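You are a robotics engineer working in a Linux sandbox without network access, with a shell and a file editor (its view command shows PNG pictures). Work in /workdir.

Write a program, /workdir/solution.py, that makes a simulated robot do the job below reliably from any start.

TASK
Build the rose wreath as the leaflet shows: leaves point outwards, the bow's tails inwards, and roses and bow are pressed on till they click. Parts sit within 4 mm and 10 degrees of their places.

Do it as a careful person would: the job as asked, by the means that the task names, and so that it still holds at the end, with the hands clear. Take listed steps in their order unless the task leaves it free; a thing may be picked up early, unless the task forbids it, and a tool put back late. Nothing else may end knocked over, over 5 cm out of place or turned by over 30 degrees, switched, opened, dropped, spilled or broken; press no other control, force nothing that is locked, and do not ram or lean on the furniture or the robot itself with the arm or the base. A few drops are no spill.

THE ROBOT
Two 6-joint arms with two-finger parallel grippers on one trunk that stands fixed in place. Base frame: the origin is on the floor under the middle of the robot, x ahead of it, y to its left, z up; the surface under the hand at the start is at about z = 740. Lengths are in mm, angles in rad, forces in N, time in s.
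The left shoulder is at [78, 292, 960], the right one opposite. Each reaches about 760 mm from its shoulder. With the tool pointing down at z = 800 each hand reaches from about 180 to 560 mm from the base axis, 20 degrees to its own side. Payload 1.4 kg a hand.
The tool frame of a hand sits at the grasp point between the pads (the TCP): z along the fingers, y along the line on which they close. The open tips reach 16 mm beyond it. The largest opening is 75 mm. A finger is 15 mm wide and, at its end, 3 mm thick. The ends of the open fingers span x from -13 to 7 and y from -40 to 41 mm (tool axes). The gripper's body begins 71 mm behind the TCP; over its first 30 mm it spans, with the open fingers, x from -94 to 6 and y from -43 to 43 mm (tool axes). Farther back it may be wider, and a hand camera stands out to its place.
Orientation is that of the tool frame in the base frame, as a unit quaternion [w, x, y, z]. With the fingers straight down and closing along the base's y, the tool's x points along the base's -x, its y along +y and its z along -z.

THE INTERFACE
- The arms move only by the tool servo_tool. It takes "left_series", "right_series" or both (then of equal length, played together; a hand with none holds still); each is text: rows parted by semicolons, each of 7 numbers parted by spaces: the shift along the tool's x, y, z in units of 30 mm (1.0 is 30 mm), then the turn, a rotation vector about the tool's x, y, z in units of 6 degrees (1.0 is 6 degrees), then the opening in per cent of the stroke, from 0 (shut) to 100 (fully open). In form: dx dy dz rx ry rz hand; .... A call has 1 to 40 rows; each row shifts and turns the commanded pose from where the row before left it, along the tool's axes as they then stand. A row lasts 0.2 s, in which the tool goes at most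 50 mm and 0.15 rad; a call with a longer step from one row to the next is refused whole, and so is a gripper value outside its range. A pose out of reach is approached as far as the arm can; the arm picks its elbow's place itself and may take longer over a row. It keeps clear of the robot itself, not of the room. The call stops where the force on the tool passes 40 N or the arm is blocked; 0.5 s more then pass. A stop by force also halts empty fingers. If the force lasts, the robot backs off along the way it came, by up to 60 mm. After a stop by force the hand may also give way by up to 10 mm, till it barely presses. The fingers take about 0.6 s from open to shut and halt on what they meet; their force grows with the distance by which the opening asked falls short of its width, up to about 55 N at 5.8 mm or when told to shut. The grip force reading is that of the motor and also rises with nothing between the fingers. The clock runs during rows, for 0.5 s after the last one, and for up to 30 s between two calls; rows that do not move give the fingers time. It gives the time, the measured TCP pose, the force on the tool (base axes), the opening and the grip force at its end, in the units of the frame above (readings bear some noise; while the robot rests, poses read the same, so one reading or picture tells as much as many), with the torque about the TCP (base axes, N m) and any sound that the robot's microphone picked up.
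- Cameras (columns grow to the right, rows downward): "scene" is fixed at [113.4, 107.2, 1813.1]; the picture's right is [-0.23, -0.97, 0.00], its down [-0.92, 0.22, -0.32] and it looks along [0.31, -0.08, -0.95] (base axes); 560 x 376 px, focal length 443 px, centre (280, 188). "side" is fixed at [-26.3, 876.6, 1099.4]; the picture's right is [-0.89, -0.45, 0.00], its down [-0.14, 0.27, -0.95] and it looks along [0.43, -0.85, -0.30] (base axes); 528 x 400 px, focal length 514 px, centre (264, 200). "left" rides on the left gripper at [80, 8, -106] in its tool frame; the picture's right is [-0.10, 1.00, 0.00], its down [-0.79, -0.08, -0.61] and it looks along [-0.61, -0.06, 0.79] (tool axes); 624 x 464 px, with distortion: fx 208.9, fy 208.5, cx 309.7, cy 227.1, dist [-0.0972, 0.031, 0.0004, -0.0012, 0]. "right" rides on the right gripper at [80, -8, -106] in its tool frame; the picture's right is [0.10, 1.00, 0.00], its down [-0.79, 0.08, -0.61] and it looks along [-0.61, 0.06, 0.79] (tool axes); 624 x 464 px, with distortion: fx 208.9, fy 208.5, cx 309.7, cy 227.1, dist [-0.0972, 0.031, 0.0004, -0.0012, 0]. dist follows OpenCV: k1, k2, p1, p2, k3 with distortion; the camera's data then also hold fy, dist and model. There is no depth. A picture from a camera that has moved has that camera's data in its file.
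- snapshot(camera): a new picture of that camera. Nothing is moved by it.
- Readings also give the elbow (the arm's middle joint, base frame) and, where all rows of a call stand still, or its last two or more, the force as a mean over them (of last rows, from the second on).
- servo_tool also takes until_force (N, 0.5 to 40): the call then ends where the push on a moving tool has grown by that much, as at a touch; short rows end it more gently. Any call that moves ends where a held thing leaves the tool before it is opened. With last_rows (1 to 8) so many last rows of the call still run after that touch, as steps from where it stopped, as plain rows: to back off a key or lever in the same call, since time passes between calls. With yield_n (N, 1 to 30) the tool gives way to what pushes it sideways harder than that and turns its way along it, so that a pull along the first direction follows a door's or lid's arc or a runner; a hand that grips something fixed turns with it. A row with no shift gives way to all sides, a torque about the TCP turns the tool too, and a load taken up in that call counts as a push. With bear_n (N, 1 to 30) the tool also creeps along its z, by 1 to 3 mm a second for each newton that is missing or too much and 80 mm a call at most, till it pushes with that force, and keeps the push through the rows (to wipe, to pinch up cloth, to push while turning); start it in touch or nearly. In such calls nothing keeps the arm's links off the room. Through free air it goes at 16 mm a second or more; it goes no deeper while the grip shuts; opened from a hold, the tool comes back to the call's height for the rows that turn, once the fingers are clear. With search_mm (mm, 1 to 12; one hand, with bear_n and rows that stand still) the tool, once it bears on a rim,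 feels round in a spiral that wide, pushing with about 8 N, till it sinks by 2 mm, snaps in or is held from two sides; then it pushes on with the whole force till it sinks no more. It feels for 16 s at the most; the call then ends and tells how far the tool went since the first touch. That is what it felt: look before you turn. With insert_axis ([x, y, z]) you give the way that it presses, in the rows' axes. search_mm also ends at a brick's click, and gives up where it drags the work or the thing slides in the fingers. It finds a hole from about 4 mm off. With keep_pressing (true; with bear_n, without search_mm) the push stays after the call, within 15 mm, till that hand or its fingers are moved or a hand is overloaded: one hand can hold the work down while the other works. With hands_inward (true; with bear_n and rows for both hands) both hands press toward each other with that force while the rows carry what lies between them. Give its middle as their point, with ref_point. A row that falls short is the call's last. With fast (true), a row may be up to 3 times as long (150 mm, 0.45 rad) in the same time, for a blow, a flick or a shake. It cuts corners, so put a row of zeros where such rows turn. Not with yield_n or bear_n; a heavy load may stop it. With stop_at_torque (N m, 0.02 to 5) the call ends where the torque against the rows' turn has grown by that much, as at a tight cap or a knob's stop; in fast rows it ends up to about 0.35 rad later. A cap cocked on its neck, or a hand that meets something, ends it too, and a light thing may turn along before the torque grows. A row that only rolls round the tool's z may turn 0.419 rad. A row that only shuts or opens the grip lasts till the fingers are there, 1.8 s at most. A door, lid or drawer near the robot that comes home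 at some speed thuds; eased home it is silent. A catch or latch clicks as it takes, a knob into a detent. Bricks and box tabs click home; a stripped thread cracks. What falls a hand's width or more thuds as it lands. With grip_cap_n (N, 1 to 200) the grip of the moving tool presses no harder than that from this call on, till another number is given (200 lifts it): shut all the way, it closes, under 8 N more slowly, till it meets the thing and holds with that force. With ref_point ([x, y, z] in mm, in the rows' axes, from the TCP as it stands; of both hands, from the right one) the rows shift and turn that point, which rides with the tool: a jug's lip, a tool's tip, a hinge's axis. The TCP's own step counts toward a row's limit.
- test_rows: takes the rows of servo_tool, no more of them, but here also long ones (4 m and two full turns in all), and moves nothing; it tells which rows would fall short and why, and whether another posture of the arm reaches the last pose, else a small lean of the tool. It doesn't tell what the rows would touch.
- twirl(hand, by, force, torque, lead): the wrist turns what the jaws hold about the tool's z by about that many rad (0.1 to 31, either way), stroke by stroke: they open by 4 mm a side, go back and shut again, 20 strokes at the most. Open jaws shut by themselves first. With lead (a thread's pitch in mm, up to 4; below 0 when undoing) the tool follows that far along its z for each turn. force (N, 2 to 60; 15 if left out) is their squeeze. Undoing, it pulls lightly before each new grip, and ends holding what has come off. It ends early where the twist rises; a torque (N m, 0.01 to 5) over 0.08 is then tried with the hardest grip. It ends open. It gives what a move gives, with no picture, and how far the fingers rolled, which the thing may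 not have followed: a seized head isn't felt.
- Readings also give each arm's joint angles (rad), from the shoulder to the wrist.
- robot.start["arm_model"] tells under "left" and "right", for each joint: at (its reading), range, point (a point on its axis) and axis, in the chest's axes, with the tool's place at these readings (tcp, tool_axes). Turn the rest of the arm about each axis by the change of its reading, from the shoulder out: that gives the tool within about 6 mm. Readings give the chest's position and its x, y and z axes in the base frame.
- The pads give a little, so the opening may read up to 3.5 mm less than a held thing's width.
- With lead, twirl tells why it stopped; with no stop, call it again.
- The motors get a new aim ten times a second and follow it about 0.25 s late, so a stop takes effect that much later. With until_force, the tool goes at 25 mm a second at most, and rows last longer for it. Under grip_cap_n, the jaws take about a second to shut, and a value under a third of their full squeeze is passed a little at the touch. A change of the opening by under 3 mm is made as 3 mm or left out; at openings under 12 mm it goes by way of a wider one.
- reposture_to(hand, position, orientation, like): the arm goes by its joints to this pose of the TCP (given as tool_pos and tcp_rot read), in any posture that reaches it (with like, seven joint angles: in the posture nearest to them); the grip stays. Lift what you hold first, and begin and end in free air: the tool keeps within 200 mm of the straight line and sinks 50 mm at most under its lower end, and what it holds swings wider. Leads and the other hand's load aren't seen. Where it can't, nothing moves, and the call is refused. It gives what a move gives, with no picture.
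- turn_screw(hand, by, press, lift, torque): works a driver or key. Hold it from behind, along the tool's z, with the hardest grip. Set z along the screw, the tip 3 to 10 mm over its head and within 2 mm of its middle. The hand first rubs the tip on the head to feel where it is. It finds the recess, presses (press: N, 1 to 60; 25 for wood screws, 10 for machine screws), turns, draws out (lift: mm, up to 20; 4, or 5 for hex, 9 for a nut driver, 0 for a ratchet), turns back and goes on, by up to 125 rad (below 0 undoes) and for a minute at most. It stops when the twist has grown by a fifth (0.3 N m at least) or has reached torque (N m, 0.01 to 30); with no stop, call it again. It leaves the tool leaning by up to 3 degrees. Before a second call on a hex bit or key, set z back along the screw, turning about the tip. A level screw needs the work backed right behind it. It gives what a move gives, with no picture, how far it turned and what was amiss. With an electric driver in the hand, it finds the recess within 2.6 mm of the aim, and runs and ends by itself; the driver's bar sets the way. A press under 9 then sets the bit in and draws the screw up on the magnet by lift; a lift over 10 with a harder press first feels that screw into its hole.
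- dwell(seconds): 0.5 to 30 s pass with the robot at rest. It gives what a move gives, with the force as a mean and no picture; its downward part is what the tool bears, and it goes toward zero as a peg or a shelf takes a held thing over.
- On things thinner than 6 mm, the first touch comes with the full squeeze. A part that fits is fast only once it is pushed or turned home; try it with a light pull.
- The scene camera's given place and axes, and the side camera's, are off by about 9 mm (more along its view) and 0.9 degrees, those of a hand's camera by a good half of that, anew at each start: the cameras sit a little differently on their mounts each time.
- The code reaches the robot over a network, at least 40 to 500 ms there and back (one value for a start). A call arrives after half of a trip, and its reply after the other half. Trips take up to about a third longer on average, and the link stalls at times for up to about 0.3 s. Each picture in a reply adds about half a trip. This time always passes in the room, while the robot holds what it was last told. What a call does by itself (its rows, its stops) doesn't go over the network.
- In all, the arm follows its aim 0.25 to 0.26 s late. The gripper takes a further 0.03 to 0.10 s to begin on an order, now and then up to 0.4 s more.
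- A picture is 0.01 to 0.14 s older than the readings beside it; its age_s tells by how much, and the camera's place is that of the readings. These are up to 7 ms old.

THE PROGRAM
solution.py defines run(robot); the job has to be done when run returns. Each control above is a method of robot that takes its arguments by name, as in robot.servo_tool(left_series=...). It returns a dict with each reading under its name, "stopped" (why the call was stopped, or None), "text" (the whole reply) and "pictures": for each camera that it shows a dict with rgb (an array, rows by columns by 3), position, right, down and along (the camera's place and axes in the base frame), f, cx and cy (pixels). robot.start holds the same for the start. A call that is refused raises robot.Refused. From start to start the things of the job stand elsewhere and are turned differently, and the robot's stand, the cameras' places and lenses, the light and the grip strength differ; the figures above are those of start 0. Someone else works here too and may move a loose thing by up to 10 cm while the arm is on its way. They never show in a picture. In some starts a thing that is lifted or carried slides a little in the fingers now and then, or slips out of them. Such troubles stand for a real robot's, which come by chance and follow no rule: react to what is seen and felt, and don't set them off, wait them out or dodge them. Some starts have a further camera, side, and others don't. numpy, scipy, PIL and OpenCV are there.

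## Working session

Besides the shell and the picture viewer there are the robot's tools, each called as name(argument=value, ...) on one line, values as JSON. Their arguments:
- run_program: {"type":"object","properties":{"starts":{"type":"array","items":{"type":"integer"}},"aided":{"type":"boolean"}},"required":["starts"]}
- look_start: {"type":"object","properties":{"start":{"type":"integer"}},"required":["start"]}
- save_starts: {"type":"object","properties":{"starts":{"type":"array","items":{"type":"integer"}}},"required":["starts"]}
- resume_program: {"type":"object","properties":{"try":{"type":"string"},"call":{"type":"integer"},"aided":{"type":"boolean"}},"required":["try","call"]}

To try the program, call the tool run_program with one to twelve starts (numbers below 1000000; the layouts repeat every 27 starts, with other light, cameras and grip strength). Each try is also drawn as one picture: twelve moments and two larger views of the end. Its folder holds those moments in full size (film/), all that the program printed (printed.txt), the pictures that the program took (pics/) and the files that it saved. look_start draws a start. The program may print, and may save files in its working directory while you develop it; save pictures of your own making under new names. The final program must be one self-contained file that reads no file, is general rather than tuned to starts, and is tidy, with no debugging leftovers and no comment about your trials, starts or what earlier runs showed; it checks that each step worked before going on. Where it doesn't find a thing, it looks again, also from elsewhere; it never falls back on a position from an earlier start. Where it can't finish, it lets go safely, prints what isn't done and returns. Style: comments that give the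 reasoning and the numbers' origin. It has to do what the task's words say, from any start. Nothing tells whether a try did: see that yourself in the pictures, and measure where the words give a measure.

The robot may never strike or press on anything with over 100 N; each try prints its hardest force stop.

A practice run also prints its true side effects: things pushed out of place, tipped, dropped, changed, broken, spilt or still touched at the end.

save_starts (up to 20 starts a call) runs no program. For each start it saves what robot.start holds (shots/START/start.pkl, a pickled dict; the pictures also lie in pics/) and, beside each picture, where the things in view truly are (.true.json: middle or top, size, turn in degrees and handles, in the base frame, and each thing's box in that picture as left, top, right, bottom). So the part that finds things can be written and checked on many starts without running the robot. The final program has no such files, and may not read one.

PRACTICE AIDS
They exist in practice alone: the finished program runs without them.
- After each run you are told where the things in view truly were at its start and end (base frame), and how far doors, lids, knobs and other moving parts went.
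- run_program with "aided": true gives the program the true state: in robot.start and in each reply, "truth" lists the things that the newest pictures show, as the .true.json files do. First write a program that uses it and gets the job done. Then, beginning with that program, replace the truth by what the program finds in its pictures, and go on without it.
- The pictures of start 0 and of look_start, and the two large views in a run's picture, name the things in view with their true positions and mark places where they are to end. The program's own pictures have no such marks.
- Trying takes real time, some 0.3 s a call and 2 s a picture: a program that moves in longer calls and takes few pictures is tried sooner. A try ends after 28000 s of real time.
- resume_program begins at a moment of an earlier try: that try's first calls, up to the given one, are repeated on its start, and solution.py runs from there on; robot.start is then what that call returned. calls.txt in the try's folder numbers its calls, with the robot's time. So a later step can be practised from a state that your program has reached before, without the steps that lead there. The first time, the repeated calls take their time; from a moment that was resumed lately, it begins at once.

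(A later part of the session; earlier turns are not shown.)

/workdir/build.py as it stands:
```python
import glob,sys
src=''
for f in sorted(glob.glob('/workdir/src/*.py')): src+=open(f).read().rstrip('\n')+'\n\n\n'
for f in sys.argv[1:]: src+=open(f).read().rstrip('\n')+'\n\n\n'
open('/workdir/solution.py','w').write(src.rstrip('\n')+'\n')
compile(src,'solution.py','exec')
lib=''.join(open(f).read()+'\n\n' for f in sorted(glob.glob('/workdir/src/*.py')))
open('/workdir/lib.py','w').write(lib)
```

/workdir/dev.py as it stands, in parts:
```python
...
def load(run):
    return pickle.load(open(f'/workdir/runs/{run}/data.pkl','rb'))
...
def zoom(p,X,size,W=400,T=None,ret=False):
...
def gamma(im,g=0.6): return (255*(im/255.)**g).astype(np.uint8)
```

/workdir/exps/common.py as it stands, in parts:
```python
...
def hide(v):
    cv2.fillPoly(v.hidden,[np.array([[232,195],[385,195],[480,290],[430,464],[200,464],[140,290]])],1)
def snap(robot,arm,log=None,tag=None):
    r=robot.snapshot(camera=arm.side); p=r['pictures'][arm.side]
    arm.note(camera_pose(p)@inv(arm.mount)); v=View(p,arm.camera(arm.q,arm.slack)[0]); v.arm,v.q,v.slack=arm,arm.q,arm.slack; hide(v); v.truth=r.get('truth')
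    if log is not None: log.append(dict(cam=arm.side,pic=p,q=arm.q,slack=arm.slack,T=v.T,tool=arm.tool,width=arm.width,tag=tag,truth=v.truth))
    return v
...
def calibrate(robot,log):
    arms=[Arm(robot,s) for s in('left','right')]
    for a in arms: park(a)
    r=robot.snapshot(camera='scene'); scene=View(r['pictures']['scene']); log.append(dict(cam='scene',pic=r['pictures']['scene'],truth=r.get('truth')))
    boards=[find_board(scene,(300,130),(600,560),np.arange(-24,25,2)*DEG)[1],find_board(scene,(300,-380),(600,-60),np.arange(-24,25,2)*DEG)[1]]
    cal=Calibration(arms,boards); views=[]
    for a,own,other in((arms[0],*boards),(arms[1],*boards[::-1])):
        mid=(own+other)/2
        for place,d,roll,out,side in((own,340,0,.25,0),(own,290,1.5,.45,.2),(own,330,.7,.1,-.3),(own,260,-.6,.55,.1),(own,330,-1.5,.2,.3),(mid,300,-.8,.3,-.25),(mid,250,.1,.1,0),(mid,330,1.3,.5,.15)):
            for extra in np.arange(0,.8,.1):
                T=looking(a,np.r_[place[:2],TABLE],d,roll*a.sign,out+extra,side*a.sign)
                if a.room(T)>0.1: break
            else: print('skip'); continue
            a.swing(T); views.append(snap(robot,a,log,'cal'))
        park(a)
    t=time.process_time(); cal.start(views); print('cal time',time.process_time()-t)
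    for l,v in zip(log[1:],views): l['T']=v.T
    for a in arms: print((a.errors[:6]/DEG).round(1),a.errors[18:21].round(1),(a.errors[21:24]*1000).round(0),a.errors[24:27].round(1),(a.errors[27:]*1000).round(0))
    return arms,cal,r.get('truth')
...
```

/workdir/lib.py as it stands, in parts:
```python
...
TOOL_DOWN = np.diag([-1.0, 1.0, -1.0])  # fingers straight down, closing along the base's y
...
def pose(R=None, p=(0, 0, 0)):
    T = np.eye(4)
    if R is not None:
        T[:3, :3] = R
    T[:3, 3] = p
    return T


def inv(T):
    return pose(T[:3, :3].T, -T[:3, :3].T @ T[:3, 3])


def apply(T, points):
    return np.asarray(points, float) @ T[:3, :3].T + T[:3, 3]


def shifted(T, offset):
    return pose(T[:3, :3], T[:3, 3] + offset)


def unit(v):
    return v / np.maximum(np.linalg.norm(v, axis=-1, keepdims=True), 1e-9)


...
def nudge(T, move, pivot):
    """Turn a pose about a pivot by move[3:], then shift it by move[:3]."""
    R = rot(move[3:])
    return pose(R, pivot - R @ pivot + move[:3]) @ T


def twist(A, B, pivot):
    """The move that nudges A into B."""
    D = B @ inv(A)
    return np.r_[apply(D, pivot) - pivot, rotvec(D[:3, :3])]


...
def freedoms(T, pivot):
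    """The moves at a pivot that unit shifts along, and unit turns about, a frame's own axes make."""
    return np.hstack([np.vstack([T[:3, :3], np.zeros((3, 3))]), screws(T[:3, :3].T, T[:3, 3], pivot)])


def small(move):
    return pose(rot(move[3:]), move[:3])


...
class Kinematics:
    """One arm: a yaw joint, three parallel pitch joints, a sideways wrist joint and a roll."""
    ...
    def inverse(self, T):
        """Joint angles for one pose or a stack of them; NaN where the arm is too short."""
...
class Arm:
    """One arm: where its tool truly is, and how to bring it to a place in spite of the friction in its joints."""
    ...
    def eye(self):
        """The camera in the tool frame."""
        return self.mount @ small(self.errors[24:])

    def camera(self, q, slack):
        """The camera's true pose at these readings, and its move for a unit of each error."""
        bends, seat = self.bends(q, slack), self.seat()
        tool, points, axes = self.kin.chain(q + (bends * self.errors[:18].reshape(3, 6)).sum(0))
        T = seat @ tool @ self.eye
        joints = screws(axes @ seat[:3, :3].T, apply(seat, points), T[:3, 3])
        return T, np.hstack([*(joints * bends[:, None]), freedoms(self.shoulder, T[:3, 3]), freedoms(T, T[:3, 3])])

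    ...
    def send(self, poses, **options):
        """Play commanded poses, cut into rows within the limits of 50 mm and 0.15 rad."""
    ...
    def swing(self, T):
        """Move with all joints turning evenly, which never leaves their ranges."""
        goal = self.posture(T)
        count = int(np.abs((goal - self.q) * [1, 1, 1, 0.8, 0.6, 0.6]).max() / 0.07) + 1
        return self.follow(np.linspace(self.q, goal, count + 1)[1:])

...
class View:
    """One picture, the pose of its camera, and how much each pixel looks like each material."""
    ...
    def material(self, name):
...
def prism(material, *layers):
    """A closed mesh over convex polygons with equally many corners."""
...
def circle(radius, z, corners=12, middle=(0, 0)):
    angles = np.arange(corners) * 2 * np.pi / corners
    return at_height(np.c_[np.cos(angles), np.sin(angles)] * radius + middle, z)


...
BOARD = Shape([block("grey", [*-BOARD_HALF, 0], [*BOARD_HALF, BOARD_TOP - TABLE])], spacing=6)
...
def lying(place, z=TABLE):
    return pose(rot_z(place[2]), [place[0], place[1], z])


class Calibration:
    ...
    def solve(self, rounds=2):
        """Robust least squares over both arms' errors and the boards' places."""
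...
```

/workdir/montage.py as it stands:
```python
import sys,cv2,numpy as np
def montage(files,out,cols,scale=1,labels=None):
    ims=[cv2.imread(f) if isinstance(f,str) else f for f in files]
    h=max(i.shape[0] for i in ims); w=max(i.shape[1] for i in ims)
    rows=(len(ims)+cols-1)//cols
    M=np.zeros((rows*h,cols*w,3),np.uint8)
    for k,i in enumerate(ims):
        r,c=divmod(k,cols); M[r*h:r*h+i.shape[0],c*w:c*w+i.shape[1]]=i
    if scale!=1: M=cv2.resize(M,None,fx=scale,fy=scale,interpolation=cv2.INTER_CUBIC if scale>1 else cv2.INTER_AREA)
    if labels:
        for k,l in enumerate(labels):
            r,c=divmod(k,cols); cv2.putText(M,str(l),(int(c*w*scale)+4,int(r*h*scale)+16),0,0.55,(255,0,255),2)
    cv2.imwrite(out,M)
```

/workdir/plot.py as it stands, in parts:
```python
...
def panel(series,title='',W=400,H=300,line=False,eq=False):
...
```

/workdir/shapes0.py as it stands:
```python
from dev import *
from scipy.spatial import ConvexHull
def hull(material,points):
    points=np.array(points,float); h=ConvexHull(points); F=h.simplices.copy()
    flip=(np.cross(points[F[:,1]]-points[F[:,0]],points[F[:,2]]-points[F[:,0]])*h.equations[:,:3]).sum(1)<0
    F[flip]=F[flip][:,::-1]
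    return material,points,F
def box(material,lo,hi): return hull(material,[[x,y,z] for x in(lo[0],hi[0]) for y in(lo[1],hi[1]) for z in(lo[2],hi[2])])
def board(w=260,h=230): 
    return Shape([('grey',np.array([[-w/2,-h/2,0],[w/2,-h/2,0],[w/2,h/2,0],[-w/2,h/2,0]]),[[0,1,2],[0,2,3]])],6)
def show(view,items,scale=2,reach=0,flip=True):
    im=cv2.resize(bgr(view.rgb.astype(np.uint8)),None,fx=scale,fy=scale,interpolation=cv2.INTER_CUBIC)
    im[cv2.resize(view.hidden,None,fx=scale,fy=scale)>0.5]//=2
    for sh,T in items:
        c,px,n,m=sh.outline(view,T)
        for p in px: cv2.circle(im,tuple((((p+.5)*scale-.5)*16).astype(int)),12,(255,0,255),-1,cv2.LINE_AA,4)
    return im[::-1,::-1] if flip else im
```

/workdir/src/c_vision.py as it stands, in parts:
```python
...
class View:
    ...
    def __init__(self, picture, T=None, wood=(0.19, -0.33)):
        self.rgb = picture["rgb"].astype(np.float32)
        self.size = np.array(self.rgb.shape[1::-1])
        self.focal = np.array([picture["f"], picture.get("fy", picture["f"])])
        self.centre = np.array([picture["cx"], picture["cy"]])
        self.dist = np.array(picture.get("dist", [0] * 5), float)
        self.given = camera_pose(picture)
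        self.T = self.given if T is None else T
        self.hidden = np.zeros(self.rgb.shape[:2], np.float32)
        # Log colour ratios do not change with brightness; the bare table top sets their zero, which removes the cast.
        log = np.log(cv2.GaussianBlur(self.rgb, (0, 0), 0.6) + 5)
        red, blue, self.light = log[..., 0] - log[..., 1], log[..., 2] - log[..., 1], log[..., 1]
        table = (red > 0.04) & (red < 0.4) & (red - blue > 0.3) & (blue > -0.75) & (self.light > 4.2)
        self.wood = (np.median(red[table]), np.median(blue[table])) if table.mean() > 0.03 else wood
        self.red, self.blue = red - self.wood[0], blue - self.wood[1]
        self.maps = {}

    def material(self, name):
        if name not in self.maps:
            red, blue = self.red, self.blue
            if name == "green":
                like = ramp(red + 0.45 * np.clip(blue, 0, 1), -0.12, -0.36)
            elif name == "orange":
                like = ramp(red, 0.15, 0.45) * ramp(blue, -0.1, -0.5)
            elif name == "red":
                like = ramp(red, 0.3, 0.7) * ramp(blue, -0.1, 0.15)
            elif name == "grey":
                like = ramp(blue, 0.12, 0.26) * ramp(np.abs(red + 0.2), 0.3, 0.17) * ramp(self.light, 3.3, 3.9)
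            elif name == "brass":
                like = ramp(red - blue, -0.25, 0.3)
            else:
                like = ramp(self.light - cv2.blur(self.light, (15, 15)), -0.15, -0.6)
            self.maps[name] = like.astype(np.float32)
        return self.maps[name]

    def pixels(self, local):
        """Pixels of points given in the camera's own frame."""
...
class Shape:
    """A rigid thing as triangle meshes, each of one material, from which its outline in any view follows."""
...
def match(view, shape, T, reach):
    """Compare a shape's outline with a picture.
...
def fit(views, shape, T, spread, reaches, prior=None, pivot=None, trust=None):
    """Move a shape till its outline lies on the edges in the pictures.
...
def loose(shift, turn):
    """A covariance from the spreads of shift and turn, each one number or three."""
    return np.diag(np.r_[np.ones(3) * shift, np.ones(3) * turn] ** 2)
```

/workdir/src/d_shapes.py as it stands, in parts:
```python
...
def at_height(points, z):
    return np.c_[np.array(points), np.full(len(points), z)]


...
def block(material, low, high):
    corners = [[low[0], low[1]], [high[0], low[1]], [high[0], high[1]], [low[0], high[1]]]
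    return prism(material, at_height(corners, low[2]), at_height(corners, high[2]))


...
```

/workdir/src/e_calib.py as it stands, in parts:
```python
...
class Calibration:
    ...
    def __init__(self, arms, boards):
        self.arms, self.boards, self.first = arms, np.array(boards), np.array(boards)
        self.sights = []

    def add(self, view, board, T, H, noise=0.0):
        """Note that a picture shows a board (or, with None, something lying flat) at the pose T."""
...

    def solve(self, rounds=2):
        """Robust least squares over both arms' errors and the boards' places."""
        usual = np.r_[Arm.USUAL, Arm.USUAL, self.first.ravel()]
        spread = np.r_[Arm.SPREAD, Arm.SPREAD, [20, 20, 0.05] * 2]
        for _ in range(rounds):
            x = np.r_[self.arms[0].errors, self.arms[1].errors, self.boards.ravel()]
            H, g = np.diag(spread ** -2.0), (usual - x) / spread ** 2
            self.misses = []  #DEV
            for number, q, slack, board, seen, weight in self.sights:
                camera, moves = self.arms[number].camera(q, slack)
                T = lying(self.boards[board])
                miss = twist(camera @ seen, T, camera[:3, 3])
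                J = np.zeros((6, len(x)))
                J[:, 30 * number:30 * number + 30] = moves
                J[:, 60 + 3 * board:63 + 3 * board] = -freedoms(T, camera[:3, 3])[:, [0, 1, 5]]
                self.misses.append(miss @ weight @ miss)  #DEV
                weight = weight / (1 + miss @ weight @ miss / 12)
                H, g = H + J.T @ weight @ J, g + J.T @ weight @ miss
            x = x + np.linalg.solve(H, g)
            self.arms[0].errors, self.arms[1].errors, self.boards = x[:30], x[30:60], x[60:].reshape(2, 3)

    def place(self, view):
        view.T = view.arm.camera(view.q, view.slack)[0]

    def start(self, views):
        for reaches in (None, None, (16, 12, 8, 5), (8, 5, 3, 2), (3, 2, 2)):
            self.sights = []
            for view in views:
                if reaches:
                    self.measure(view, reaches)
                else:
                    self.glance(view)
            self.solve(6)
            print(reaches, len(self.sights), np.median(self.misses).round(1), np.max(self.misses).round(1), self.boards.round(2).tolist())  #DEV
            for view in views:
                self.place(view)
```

run_program(starts=[0,21], aided=true)

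```text
start 0: the program ran to its end; ended at 299 s after 189 calls; force stops 0; side effects: none; picture: runs/010_start0/film.png
truly, at the start (base frame, mm): looped wreath arc middle [584.0, 93.0, 751.0], turned -84.0 degrees; plain wreath arc middle [593.0, 306.0, 757.0], turned -77.0 degrees; plain wreath arc middle [460.0, 399.0, 765.0], turned -90.0 degrees; plain wreath arc middle [370.0, 463.0, 765.0], turned -108.0 degrees; leaf sprig middle [457.0, 239.0, 742.0], turned 67.0 degrees; leaf sprig middle [477.0, -160.0, 759.0], turned 0.0 degrees; leaf sprig middle [280.0, -104.0, 749.0], turned 7.0 degrees; leaf sprig middle [616.0, -58.0, 742.0], turned 74.0 degrees; leaf sprig middle [603.0, -300.0, 742.0], turned -58.0 degrees; wreath rose middle [343.0, 71.0, 756.0], turned -41.0 degrees; wreath rose middle [365.0, -329.0, 756.0], turned 51.0 degrees; wreath rose middle [402.0, -160.0, 770.0], turned -90.0 degrees; wreath rose middle [354.0, -253.0, 770.0], turned -13.0 degrees; wreath rose middle [266.0, -32.0, 756.0], turned 49.0 degrees; wreath rose middle [267.0, -286.0, 756.0], turned 55.0 degrees; satin bow middle [298.0, 231.0, 754.0], turned -148.0 degrees
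truly, at the end (base frame, mm): looped wreath arc middle [584.0, 93.0, 751.0], turned -84.0 degrees; plain wreath arc middle [593.0, 306.0, 757.0], turned -77.0 degrees; plain wreath arc middle [460.0, 399.0, 765.0], turned -90.0 degrees; plain wreath arc middle [370.0, 463.0, 765.0], turned -108.0 degrees; leaf sprig middle [457.0, 239.0, 742.0], turned 67.0 degrees; leaf sprig middle [477.0, -160.0, 759.0], turned 0.0 degrees; leaf sprig middle [280.0, -104.0, 749.0], turned 7.0 degrees; leaf sprig middle [616.0, -58.0, 742.0], turned 74.0 degrees; leaf sprig middle [603.0, -300.0, 742.0], turned -58.0 degrees; wreath rose middle [343.0, 71.0, 756.0], turned -41.0 degrees; wreath rose middle [365.0, -329.0, 756.0], turned 51.0 degrees; wreath rose middle [402.0, -160.0, 770.0], turned -90.0 degrees; wreath rose middle [354.0, -253.0, 770.0], turned -13.0 degrees; wreath rose middle [266.0, -32.0, 756.0], turned 49.0 degrees; wreath rose middle [267.0, -286.0, 756.0], turned 55.0 degrees; satin bow middle [298.0, 231.0, 754.0], turned -148.0 degrees
None 20 1.5 58.6 [[422.57, 403.06, 0.02], [432.51, -157.0, 0.01]]
None 19 0.7 13.0 [[421.74, 400.86, -0.0], [423.99, -155.96, -0.01]]
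(16, 12, 8, 5) 27 0.3 1.6 [[420.85, 401.9, -0.0], [420.3, -159.91, 0.0]]
(8, 5, 3, 2) 27 0.5 2.6 [[420.85, 401.98, -0.0], [420.19, -159.9, -0.0]]
(3, 2, 2) 27 0.5 2.2 [[420.96, 402.0, -0.0], [420.28, -159.95, -0.0]]
cal time 3.6743478119999997
[0.1 1.1 0.1 2.3 0.5 0.1] [ 0.9  1.9 -2.4] [ -3. -26.  -0.] [ 0.1  4.7 -6.2] [-6.  5.  4.]
[-0.5  0.2  0.1  2.7 -1.7 -1.6] [ 1.2 -1.5 -3.2] [-1. -8. -0.] [ 2.5 -3.3 -3.7] [ 7. -1. -2.]
[7.4 1.2 0.7 0.9 0.5] [2.9 2.8 1.2 0.6 0.6] [3.7 1.4 2.2 2.  0.2] [1.2 1.8 2.  3.4 0.9] [3.9 1.8 1.4 1.2 0.9] [1.7 2.4 2.3 1.6 2.4] [2.9 1.8 0.5 0.2 0.5] [0.4 1.9 2.1 0.4 1.9] 
[1.9 0.9 0.4 0.8 0.3] [0.8 0.6 0.6 0.6 3.6] [2.2 0.3 0.5 1.3 6.8] [4.  0.8 0.5 1.4 2. ] [2.5 1.8 1.5 2.6 2. ] [0.4 0.7 0.8 0.8 1.2] [1.5 1.1 0.7 2.7 2. ] [0.6 2.6 1.3 0.6 1.4]

start 21: the program ran to its end; ended at 310 s after 188 calls; force stops 0; side effects: none; picture: runs/010_start21/film.png
truly, at the start (base frame, mm): looped wreath arc middle [588.0, 218.0, 751.0], turned 136.0 degrees; plain wreath arc middle [633.0, 443.0, 760.0], turned 46.0 degrees; plain wreath arc middle [495.0, 484.0, 765.0], turned -81.0 degrees; plain wreath arc middle [428.0, 473.0, 765.0], turned -81.0 degrees; leaf sprig middle [386.0, 68.0, 742.0], turned -34.0 degrees; leaf sprig middle [527.0, -110.0, 759.0], turned 0.0 degrees; leaf sprig middle [549.0, -246.0, 750.0], turned 29.0 degrees; leaf sprig middle [570.0, 79.0, 742.0], turned -131.0 degrees; leaf sprig middle [499.0, -307.0, 742.0], turned 136.0 degrees; wreath rose middle [621.0, -290.0, 756.0], turned 99.0 degrees; wreath rose middle [358.0, -293.0, 756.0], turned -26.0 degrees; wreath rose middle [452.0, -110.0, 770.0], turned -90.0 degrees; wreath rose middle [462.0, 88.0, 756.0], turned -89.0 degrees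; wreath rose middle [655.0, 71.0, 756.0], turned -115.0 degrees; wreath rose middle [302.0, -138.0, 756.0], turned 125.0 degrees; satin bow middle [398.0, 323.0, 754.0], turned 56.0 degrees
truly, at the end (base frame, mm): looped wreath arc middle [588.0, 218.0, 751.0], turned 136.0 degrees; plain wreath arc middle [633.0, 443.0, 760.0], turned 46.0 degrees; plain wreath arc middle [495.0, 484.0, 765.0], turned -81.0 degrees; plain wreath arc middle [428.0, 473.0, 765.0], turned -81.0 degrees; leaf sprig middle [386.0, 68.0, 742.0], turned -34.0 degrees; leaf sprig middle [527.0, -110.0, 759.0], turned 0.0 degrees; leaf sprig middle [549.0, -246.0, 750.0], turned 29.0 degrees; leaf sprig middle [570.0, 79.0, 742.0], turned -131.0 degrees; leaf sprig middle [499.0, -307.0, 742.0], turned 136.0 degrees; wreath rose middle [621.0, -290.0, 756.0], turned 99.0 degrees; wreath rose middle [358.0, -293.0, 756.0], turned -26.0 degrees; wreath rose middle [452.0, -110.0, 770.0], turned -90.0 degrees; wreath rose middle [462.0, 88.0, 756.0], turned -89.0 degrees; wreath rose middle [655.0, 71.0, 756.0], turned -115.0 degrees; wreath rose middle [302.0, -138.0, 756.0], turned 125.0 degrees; satin bow middle [398.0, 323.0, 754.0], turned 56.0 degrees
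None 18 2.8 47.7 [[460.62, 478.02, 0.18], [488.05, -92.88, 0.04]]
None 20 2.7 107.1 [[462.96, 474.89, 0.19], [495.17, -110.28, 0.03]]
(16, 12, 8, 5) 22 0.7 4.6 [[481.16, 466.23, 0.13], [476.71, -124.81, -0.02]]
(8, 5, 3, 2) 25 0.4 17.7 [[481.76, 465.15, 0.13], [476.7, -127.12, -0.03]]
(3, 2, 2) 25 0.2 17.9 [[481.88, 464.97, 0.13], [476.56, -127.17, -0.03]]
cal time 3.714268114
[ 1.6  1.1 -0.3 -3.  -1.8  1.1] [-3.3  0.9  0.3] [  8. -12.  -1.] [ 0.9  4.  -2.2] [ 2. -0. -1.]
[-0.8  0.7 -1.3  4.5  3.8 -0.2] [ 3.9  0.5 -2.9] [-4. -5. -0.] [0.3 1.5 8.3] [ 2. -6. -5.]
[2.4 1.  0.5 1.  5.1] [1.4 1.5 1.8 1.6 1.1] [4.4 0.4 2.2 0.9 1.4] [1.9 0.9 1.  0.5 0.9] [0.4 1.  0.5 0.3 0.4] [0.4 0.1 0.2 0.2 0.2] [1.6 1.8 3.3 0.5 0.4] [1.2 1.1 0.8 0.7 0.5] 
[3.1 1.7 0.6 0.5 0.5] [1.6 0.4 1.3 0.6 4.5] [1.1 0.9 1.2 3.1 0.2] [1.9 0.5 2.1 1.6 0.7] [2.9 1.8 1.1 1.5 2.3] [0.7 0.4 0.8 0.4 1.4] [2.2 1.9 2.7 1.2 0.7] [2.1 0.2 0.4 2.3 1.2]
```

```bash
cd /workdir && cat > tmp/v3.py <<'E'
import sys; sys.path.insert(0,'/workdir')
from shapes0 import *
m,ch,L,E,B=load('010_start21')
ims=[show(View(l['pic'],l.get('T')),[(BOARD,lying(b)) for b in B],1) for l in L[:9:2]]
ims.append((View(L[2]['pic']).material('grey')[::-1,::-1,None]*[255,255,255]).astype(np.uint8))
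montage(ims,'tmp/a.png',3,0.8)
m,ch,L,E,B=load('010_start0'); ims=[]
for l in L:
    if l.get('tag')=='gripper':
        T=l['other']; im,f=zoom(l['pic'],apply(T,[-30,0,-50]),230,500,l['T'],True); im=gamma(im,.5)
        for P in([[0,0,0]],[[x,y,16] for x in(-13,7) for y in(-40,41)],[[x,y,z] for x in(-94,6) for y in(-43,43) for z in(-71,-101)]):
            for u in f(apply(T,P)): cv2.circle(im,tuple(u.astype(int)),2,(255,0,255),-1)
        ims.append(im)
montage(ims,'tmp/b.png',3)
E
python3 tmp/v3.py
```

```text
(no output)
```

View /workdir/tmp/a.png

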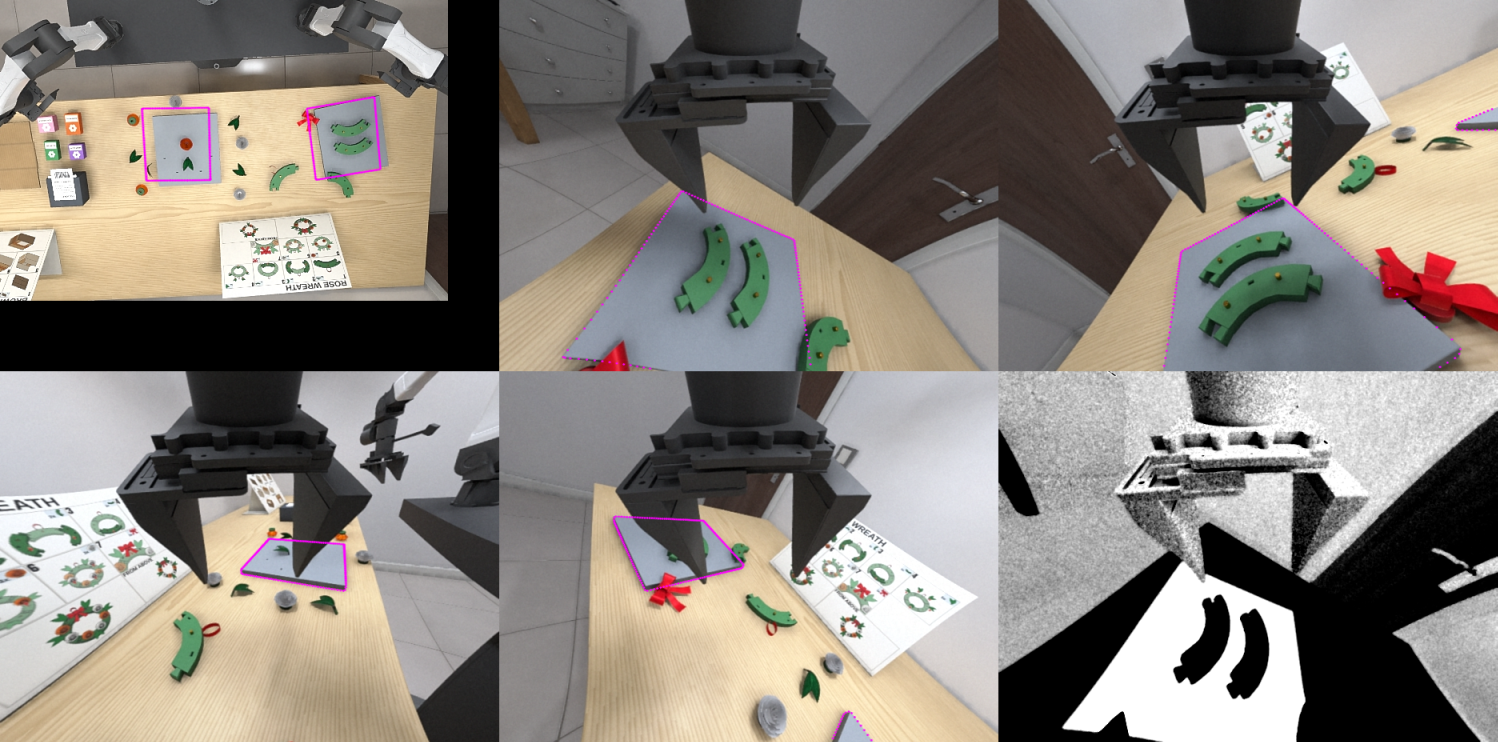

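View /workdir/tmp/b.png

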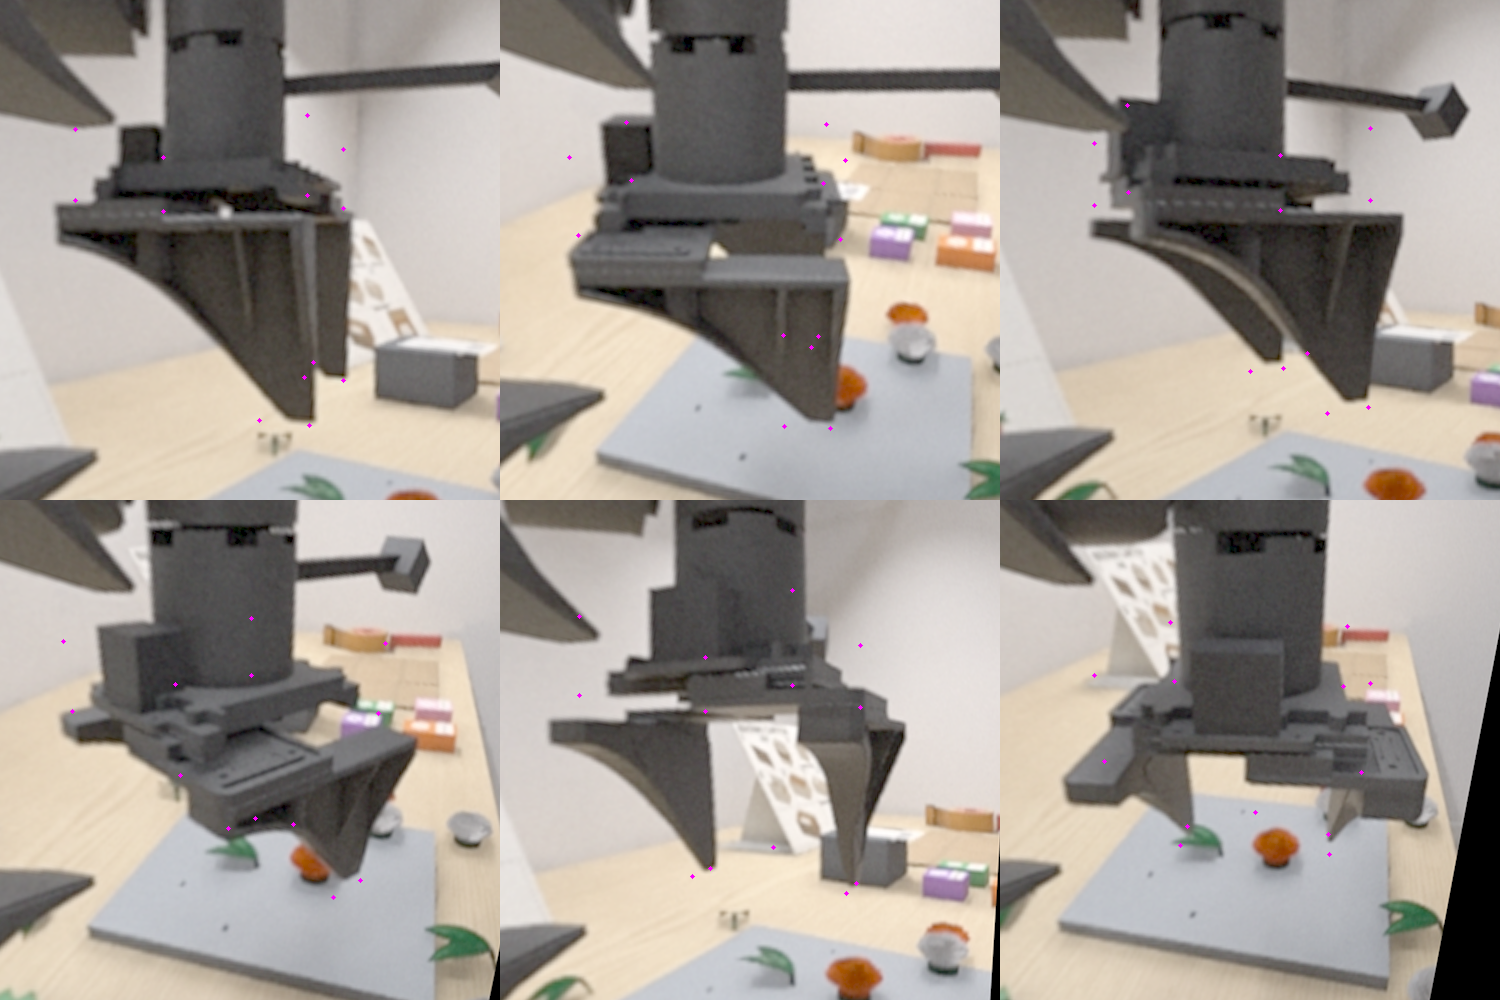

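```bash
cd /workdir && export OMP_NUM_THREADS=1 && python3 - <<'E'
s=open('src/c_vision.py').read()
s=s.replace('''            elif name == "brass":''','''            elif name == "black":
                like = -self.light
            elif name == "brass":''')
open('src/c_vision.py','w').write(s)
E
python3 build.py && cat > fing.py <<'E'
from shapes0 import *
Z=[15.,4,-20,-45,-62]
P0=np.array([[-3,7,0,2],[-12,7,0,4],[-33,7,.7,11],[-58,7,2,18],[-94,7,3,22.]])
def pieces(p,s):
    P=p[:20].reshape(5,4); z=[p[20]]+Z[1:4]+[p[21]]
    return [prism('black',*[[[b,s*i,h],[f,s*i,h],[f,s*o,h],[b,s*(i+2),h]] for (b,f,i,o),h in zip(P,z)])]
p0=np.r_[P0.ravel(),15,-62]; p=p0.copy(); pics=[]; M=[]
for run in('010_start0','010_start21'):
    m,ch,L,E,B=load(run)
    for k,side in enumerate(('left','right')):
        M.append(E[k][1]@small(E[k][0][24:]))
        for l in L:
            if l['cam']==side and l['tag'] in('fingers','check') and (l['tag']=='fingers' or len(pics)%2):
                v=View(l['pic']); v.hidden[296:]=1; pics.append((v,len(M)-1,l['width']))
M0=[m.copy() for m in M]; N=22+6*len(M)
for it,reach in enumerate((8,8,6,5,4,3,3,2,2,2)):
    H=np.zeros((N,N)); g=np.zeros(N); sd=np.r_[np.tile([5,1.5,1,4],5),2,4]*(0.1 if it<2 else 1); sd[2]=.05; H[:22,:22]=np.diag(sd**-2.); g[:22]=(p0-p)/sd**2; S={}; res=[]
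    for s in(-1,1):
        sh=Shape(pieces(p,s),1.5); a,b,t=sh.abs
        D=np.array([(lambda V:V[a]*(1-t[:,None])+V[b]*t[:,None])((pieces(p+1e-3*e,s)[0][1]-sh.vertices)/1e-3) for e in np.eye(22)]).transpose(1,2,0); S[s]=sh,D
    for k in range(len(M)):
        i=22+6*k+np.arange(6); W=np.linalg.inv(loose(1.2,.005)); H[np.ix_(i,i)]+=W; g[i]+=W@twist(M[k],M0[k],M[k][:3,3])
    for v,k,w in pics:
        v.T=M[k]
        for s in(-1,1):
            sh,D=S[s]; P,G,r,c,ln,fr=match(v,sh,pose(None,[0,s*w/2,0]),reach); wt=0.05*c*ln/((reach/4)**2+r**2)
            if w<15: wt*=np.abs(P[:,1])>w/2+1.5+np.clip(-P[:,2],0,99)*.08
            J=np.c_[np.einsum('ni,nik->nk',G,D[sh.chosen]),-G,-np.cross(P-v.T[:3,3],G)]; i=np.r_[np.arange(22),22+6*k+np.arange(6)]
            H[np.ix_(i,i)]+=J.T@(J*wt[:,None]); g[i]+=J.T@(wt*r); res+=list(r[wt>0])
    d=np.linalg.solve(H,g); p+=d[:22]
    for k in range(len(M)): M[k]=nudge(M[k],d[22+6*k:28+6*k],M[k][:3,3])
print(np.median(np.abs(res)),p[:20].reshape(5,4).round(1).tolist(),p[20:],np.sqrt(np.diag(np.linalg.inv(H)))[:22].round(1))
for k in range(len(M)): print(twist(M0[k],M[k],np.zeros(3))*[1,1,1,1e3,1e3,1e3])
ims=[]
for v,k,w in [pics[i] for i in(0,3,9,18)]:
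    v.T=M[k]; v.hidden[:]=0; v.rgb=gamma(v.rgb); ims.append(show(v,[(S[s][0],pose(None,[0,s*w/2,0])) for s in(-1,1)],2.5,flip=False)[450:1000,350:1200])
montage(ims,'tmp/a.png',2,0.85)
E
python3 fing.py
```

```text
0.19292569160461426 [[-3.9, 6.6, 0.0, 2.8], [-13.2, 6.1, 0.1, 4.4], [-34.3, 8.2, 1.3, 8.1], [-56.2, 6.4, 2.8, 21.0], [-94.4, 9.1, 3.1, 24.1]] [ 12.8  -63.68] [0.9 0.5 0.  0.2 1.  0.6 0.2 0.3 1.  0.5 0.2 0.2 3.2 0.5 0.6 0.2 5.  0.6 1.  0.3 0.4 0.4]
[ 0.41  0.26 -0.3  -3.56 -1.58  1.71]
[-0.86 -0.3  -0.78 -0.19 -0.51  1.98]
[ 0.3  -0.59  2.78  2.96  1.4  -5.7 ]
[-0.73  0.48 -1.8   3.83  1.22  2.8 ]
```

View /workdir/tmp/a.png

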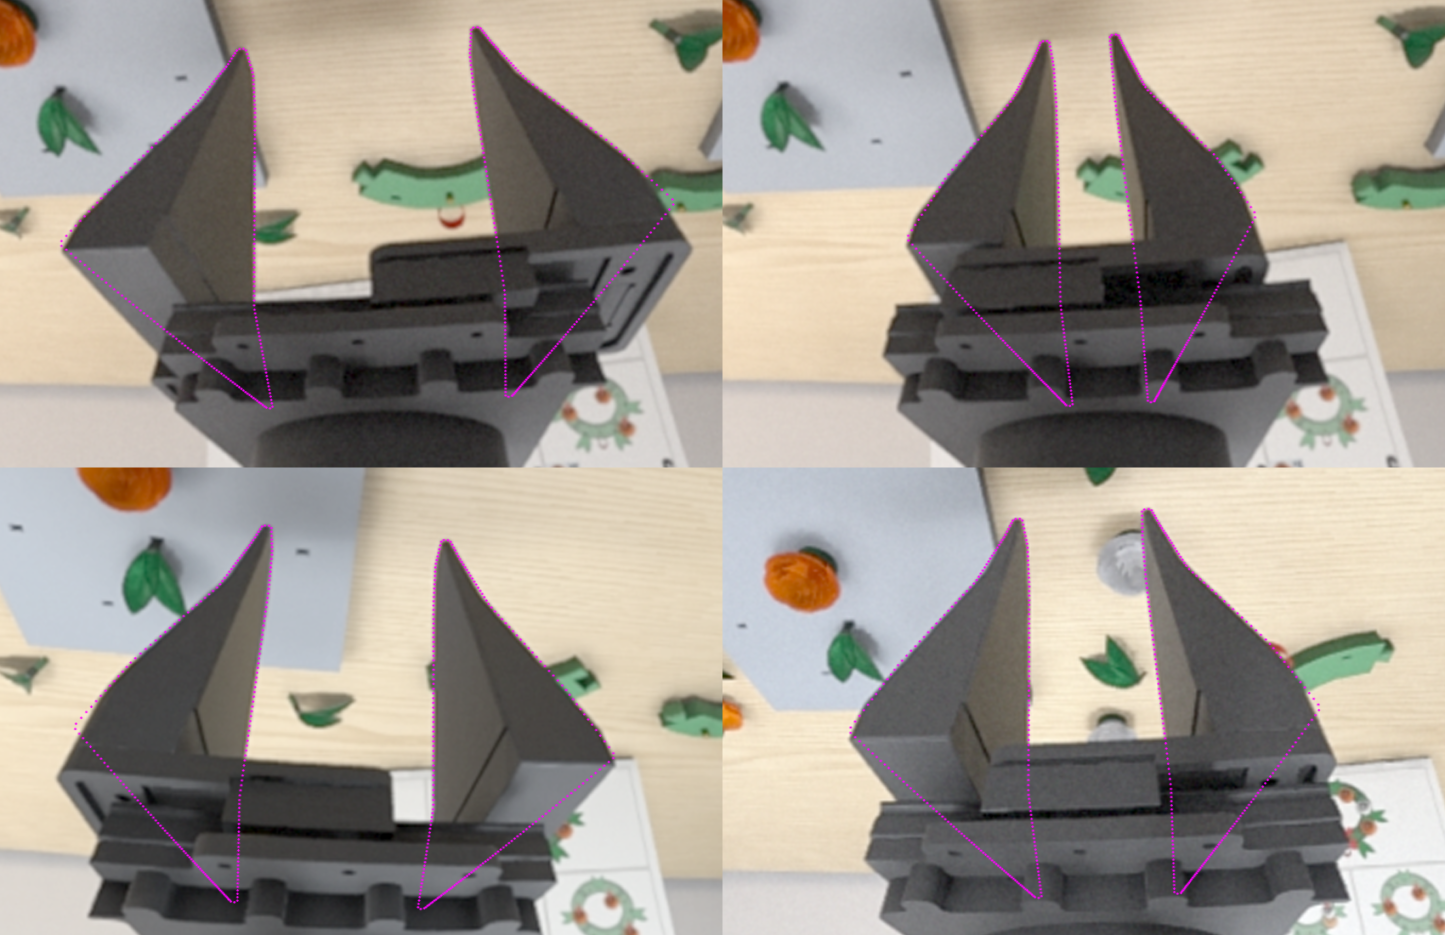

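```bash
cd /workdir && cat >> src/d_shapes.py <<'E'


def finger_piece(side):
    """One finger of a shut gripper in the tool frame: at each z its back, front, inner face and outer rib."""
    layers = ((12.8, -3.9, 6.6, 0.0, 2.8), (4, -13.2, 6.1, 0.1, 4.4), (-20, -34.3, 8.2, 1.3, 8.1),
              (-45, -56.2, 6.4, 2.8, 21.0), (-63.7, -94.4, 9.1, 3.1, 24.1))
    return prism("black", *(at_height(np.array([[back, inner], [front, inner], [front, outer], [back, inner + 2]]) * [1, side], z)
                            for z, back, front, inner, outer in layers))


def fingers(width):
    return [(material, points + [0, side * width / 2, 0], faces)
            for side in (-1, 1) for material, points, faces in [finger_piece(side)]]


def hide_gripper(view, eye, width):
    """Mask what the hand's own fingers and body cover in its camera's picture."""
    body = block("black", [-95, -max(50, width / 2 + 27), -150], [10, max(50, width / 2 + 27), -57])
    for _, points, faces in fingers(width) + [body]:
        for triangle in view.pixels(apply(inv(eye), points))[faces]:
            cv2.fillConvexPoly(view.hidden, (triangle * 16).round().astype(np.int32), 1, cv2.LINE_8, 4)
    view.hidden = cv2.dilate(view.hidden, cv2.getStructuringElement(cv2.MORPH_ELLIPSE, (5, 5)))
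E
python3 - <<'E'
s=open('/workdir/src/e_calib.py').read()
s=s.replace('''        self.sights = []

    def add''','''        self.sights, self.seats = [], []

    def add''')
s=s.replace('''    def solve(self''','''    def measure_fingers(self, arm, views):
        """Where the camera sits on the hand, from the outline of the open fingers."""
        bare = [View(view.picture, arm.eye) for view in views]
        T, H, share = fit(bare, Shape(fingers(views[0].width)), np.eye(4), loose(4, 0.008), (12, 8, 5, 3, 2, 2),
                          pivot=arm.eye[:3, 3], trust=lambda points, T: points[:, 2] > -48)
        if share > 0.5:
            weight = H @ np.linalg.inv(np.eye(6) + loose(0.15, 0.001) @ H)
            self.seats.append((self.arms.index(arm), inv(T) @ arm.eye, weight))

    def solve(self''')
s=s.replace('''            x = x + np.linalg.solve''','''            for number, eye, weight in self.seats:
                now, own = self.arms[number].eye, slice(30 * number + 24, 30 * number + 30)
                J = freedoms(now, now[:3, 3])
                H[own, own] += J.T @ weight @ J
                g[own] += J.T @ weight @ twist(now, eye, now[:3, 3])
            x = x + np.linalg.solve''')
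s=s.replace('''    def start(self, views):
''','''    def start(self, views):
        for arm in self.arms:
            self.measure_fingers(arm, [view for view in views if view.arm is arm][:4])
        self.solve()
        for view in views:
            self.place(view)
''')
s=s.replace("camera(view.q, view.slack)[0]\n","camera(view.q, view.slack)[0]\n        view.hidden[:] = 0\n        hide_gripper(view, view.arm.eye, view.width)\n")
s=s.replace("            print(reaches, len(self.sights), np.median(self.misses).round(1), np.max(self.misses).round(1), self.boards.round(2).tolist())  #DEV\n","")
open('/workdir/src/e_calib.py','w').write(s)
s=open('/workdir/src/c_vision.py').read()
s=s.replace('''        self.rgb = picture["rgb"].astype''','''        self.picture = picture
        self.rgb = picture["rgb"].astype''')
open('/workdir/src/c_vision.py','w').write(s)
s=open('/workdir/exps/common.py').read()
s=s.replace("v.arm,v.q,v.slack=arm,arm.q,arm.slack; hide(v);","v.arm,v.q,v.slack,v.width=arm,arm.q,arm.slack,arm.width; hide_gripper(v,arm.eye,arm.width);")
s=s.replace("print('cal time',time.process_time()-t)","print('cal',len(cal.sights),len(cal.seats),np.median(cal.misses).round(1),np.max(cal.misses).round(1),cal.boards.round(2).tolist())")
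s=s.replace("    for a in arms: print((a.err","    for a in (): print((a.err")
open('/workdir/exps/common.py','w').write(s)
E
cat > exps/e8.py <<'E'
import pickle
def run(robot):
    log=[]; a=Arm(robot,'left')
    d=unit(np.array([.5,.4,-1.]))
    for s,n in((0.02,40),(0.04,20),(0.08,10),(0.16,5),(0.4,2),(0.8,1)):
        T=pose(TOOL_DOWN,[370,100,880]); a.swing(T)
        T=shifted(a.command,d*30); a.send([T]*3)
        for i in range(18):
            P=[shifted(T,d*s*(k+1)) for k in range(n)]; T=P[-1]; a.send(P+[T]*2); log.append((s,a.kin.inverse(T),a.q,a.read,T))
    pickle.dump(log,open('data.pkl','wb'))
E
python3 build.py exps/e8.py; cat > tmp/v2.py <<'E'
import sys; sys.path.insert(0,'/workdir')
from dev import *
log=load(sys.argv[1]); P=[]
for s in sorted({l[0] for l in log}):
    L=[l for l in log if l[0]==s]; q=np.array([l[2] for l in L]); c=np.array([l[1] for l in L]); e=np.array([l[3][:3,3]-l[4][:3,3] for l in L]); n=np.arange(len(L))
    P.append(panel([(n,e[:,j]) for j in range(3)],'step %g  xyz err'%s,260,230,True))
    P.append(panel([(n,(q-c)[:,j]*1000) for j in range(4)],'j1-4 err',260,230,True))
montage(P,'tmp/a.png',6)
E
```

```text
(no output)
```

run_program(starts=[0], aided=true)

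```text
start 0: the program ran to its end; ended at 420 s after 138 calls; force stops 0; side effects: none; picture: runs/011_start0/film.png
truly, at the start (base frame, mm): looped wreath arc middle [584.0, 93.0, 751.0], turned -84.0 degrees; plain wreath arc middle [593.0, 306.0, 757.0], turned -77.0 degrees; plain wreath arc middle [460.0, 399.0, 765.0], turned -90.0 degrees; plain wreath arc middle [370.0, 463.0, 765.0], turned -108.0 degrees; leaf sprig middle [457.0, 239.0, 742.0], turned 67.0 degrees; leaf sprig middle [477.0, -160.0, 759.0], turned 0.0 degrees; leaf sprig middle [280.0, -104.0, 749.0], turned 7.0 degrees; leaf sprig middle [616.0, -58.0, 742.0], turned 74.0 degrees; leaf sprig middle [603.0, -300.0, 742.0], turned -58.0 degrees; wreath rose middle [343.0, 71.0, 756.0], turned -41.0 degrees; wreath rose middle [365.0, -329.0, 756.0], turned 51.0 degrees; wreath rose middle [402.0, -160.0, 770.0], turned -90.0 degrees; wreath rose middle [354.0, -253.0, 770.0], turned -13.0 degrees; wreath rose middle [266.0, -32.0, 756.0], turned 49.0 degrees; wreath rose middle [267.0, -286.0, 756.0], turned 55.0 degrees; satin bow middle [298.0, 231.0, 754.0], turned -148.0 degrees
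truly, at the end (base frame, mm): looped wreath arc middle [584.0, 93.0, 751.0], turned -84.0 degrees; plain wreath arc middle [593.0, 306.0, 757.0], turned -77.0 degrees; plain wreath arc middle [460.0, 399.0, 765.0], turned -90.0 degrees; plain wreath arc middle [370.0, 463.0, 765.0], turned -108.0 degrees; leaf sprig middle [457.0, 239.0, 742.0], turned 67.0 degrees; leaf sprig middle [477.0, -160.0, 759.0], turned 0.0 degrees; leaf sprig middle [280.0, -104.0, 749.0], turned 7.0 degrees; leaf sprig middle [616.0, -58.0, 742.0], turned 74.0 degrees; leaf sprig middle [603.0, -300.0, 742.0], turned -58.0 degrees; wreath rose middle [343.0, 71.0, 756.0], turned -41.0 degrees; wreath rose middle [365.0, -329.0, 756.0], turned 51.0 degrees; wreath rose middle [402.0, -160.0, 770.0], turned -90.0 degrees; wreath rose middle [354.0, -253.0, 770.0], turned -13.0 degrees; wreath rose middle [266.0, -32.0, 756.0], turned 49.0 degrees; wreath rose middle [267.0, -286.0, 756.0], turned 55.0 degrees; satin bow middle [298.0, 231.0, 754.0], turned -148.0 degrees
```

```bash
cd /workdir && python3 tmp/v2.py 011_start0
```

```text
(no output)
```

View /workdir/tmp/a.png

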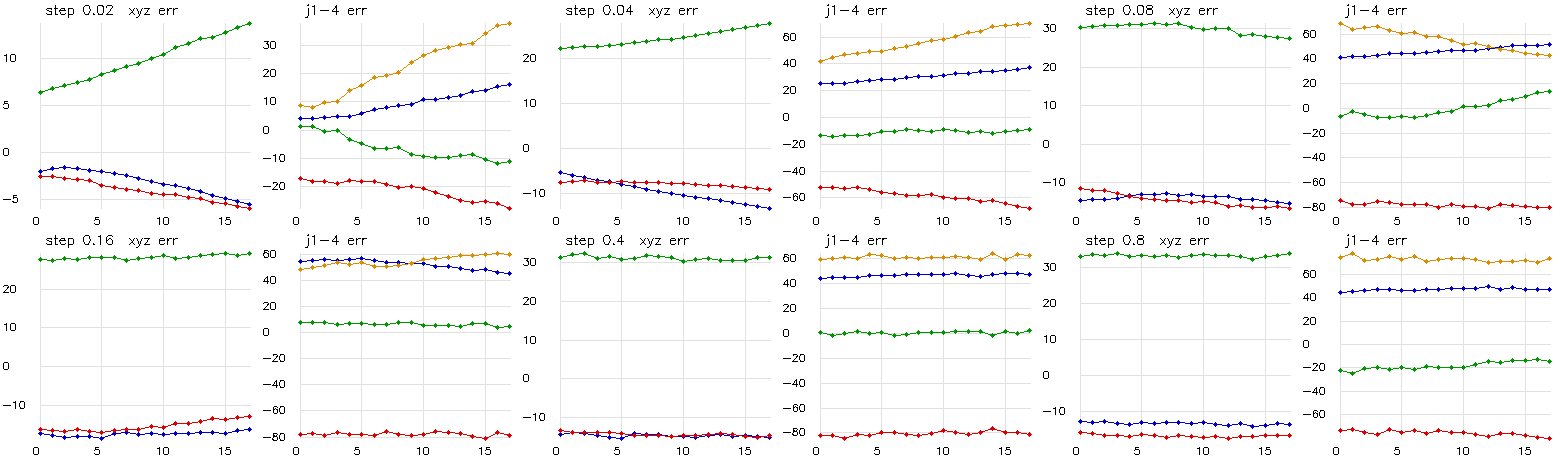

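```bash
cd /workdir
cat > tmp/v2.py <<'E'
import sys; sys.path.insert(0,'/workdir')
from dev import *
P=[]
for run in('007_start0','007_start4'):
    m,ch,L=load(run)
    for side in('left','right'):
        k=Kinematics(m[side],np.array(ch)); S=[l for l in L if l['cam']==side]
        e=np.array([l['q']-k.inverse(l['cmd']) for l in S])*1000; n=np.arange(len(S))
        P.append(panel([(n,e[:,j]) for j in(0,1,2)],run+side+' j1-3',390,250,False)); P.append(panel([(n,e[:,j]) for j in(3,4,5)],'j4-6',390,250,False))
montage(P,'tmp/a.png',4)
E
python3 tmp/v2.py
```

```text
(no output)
```

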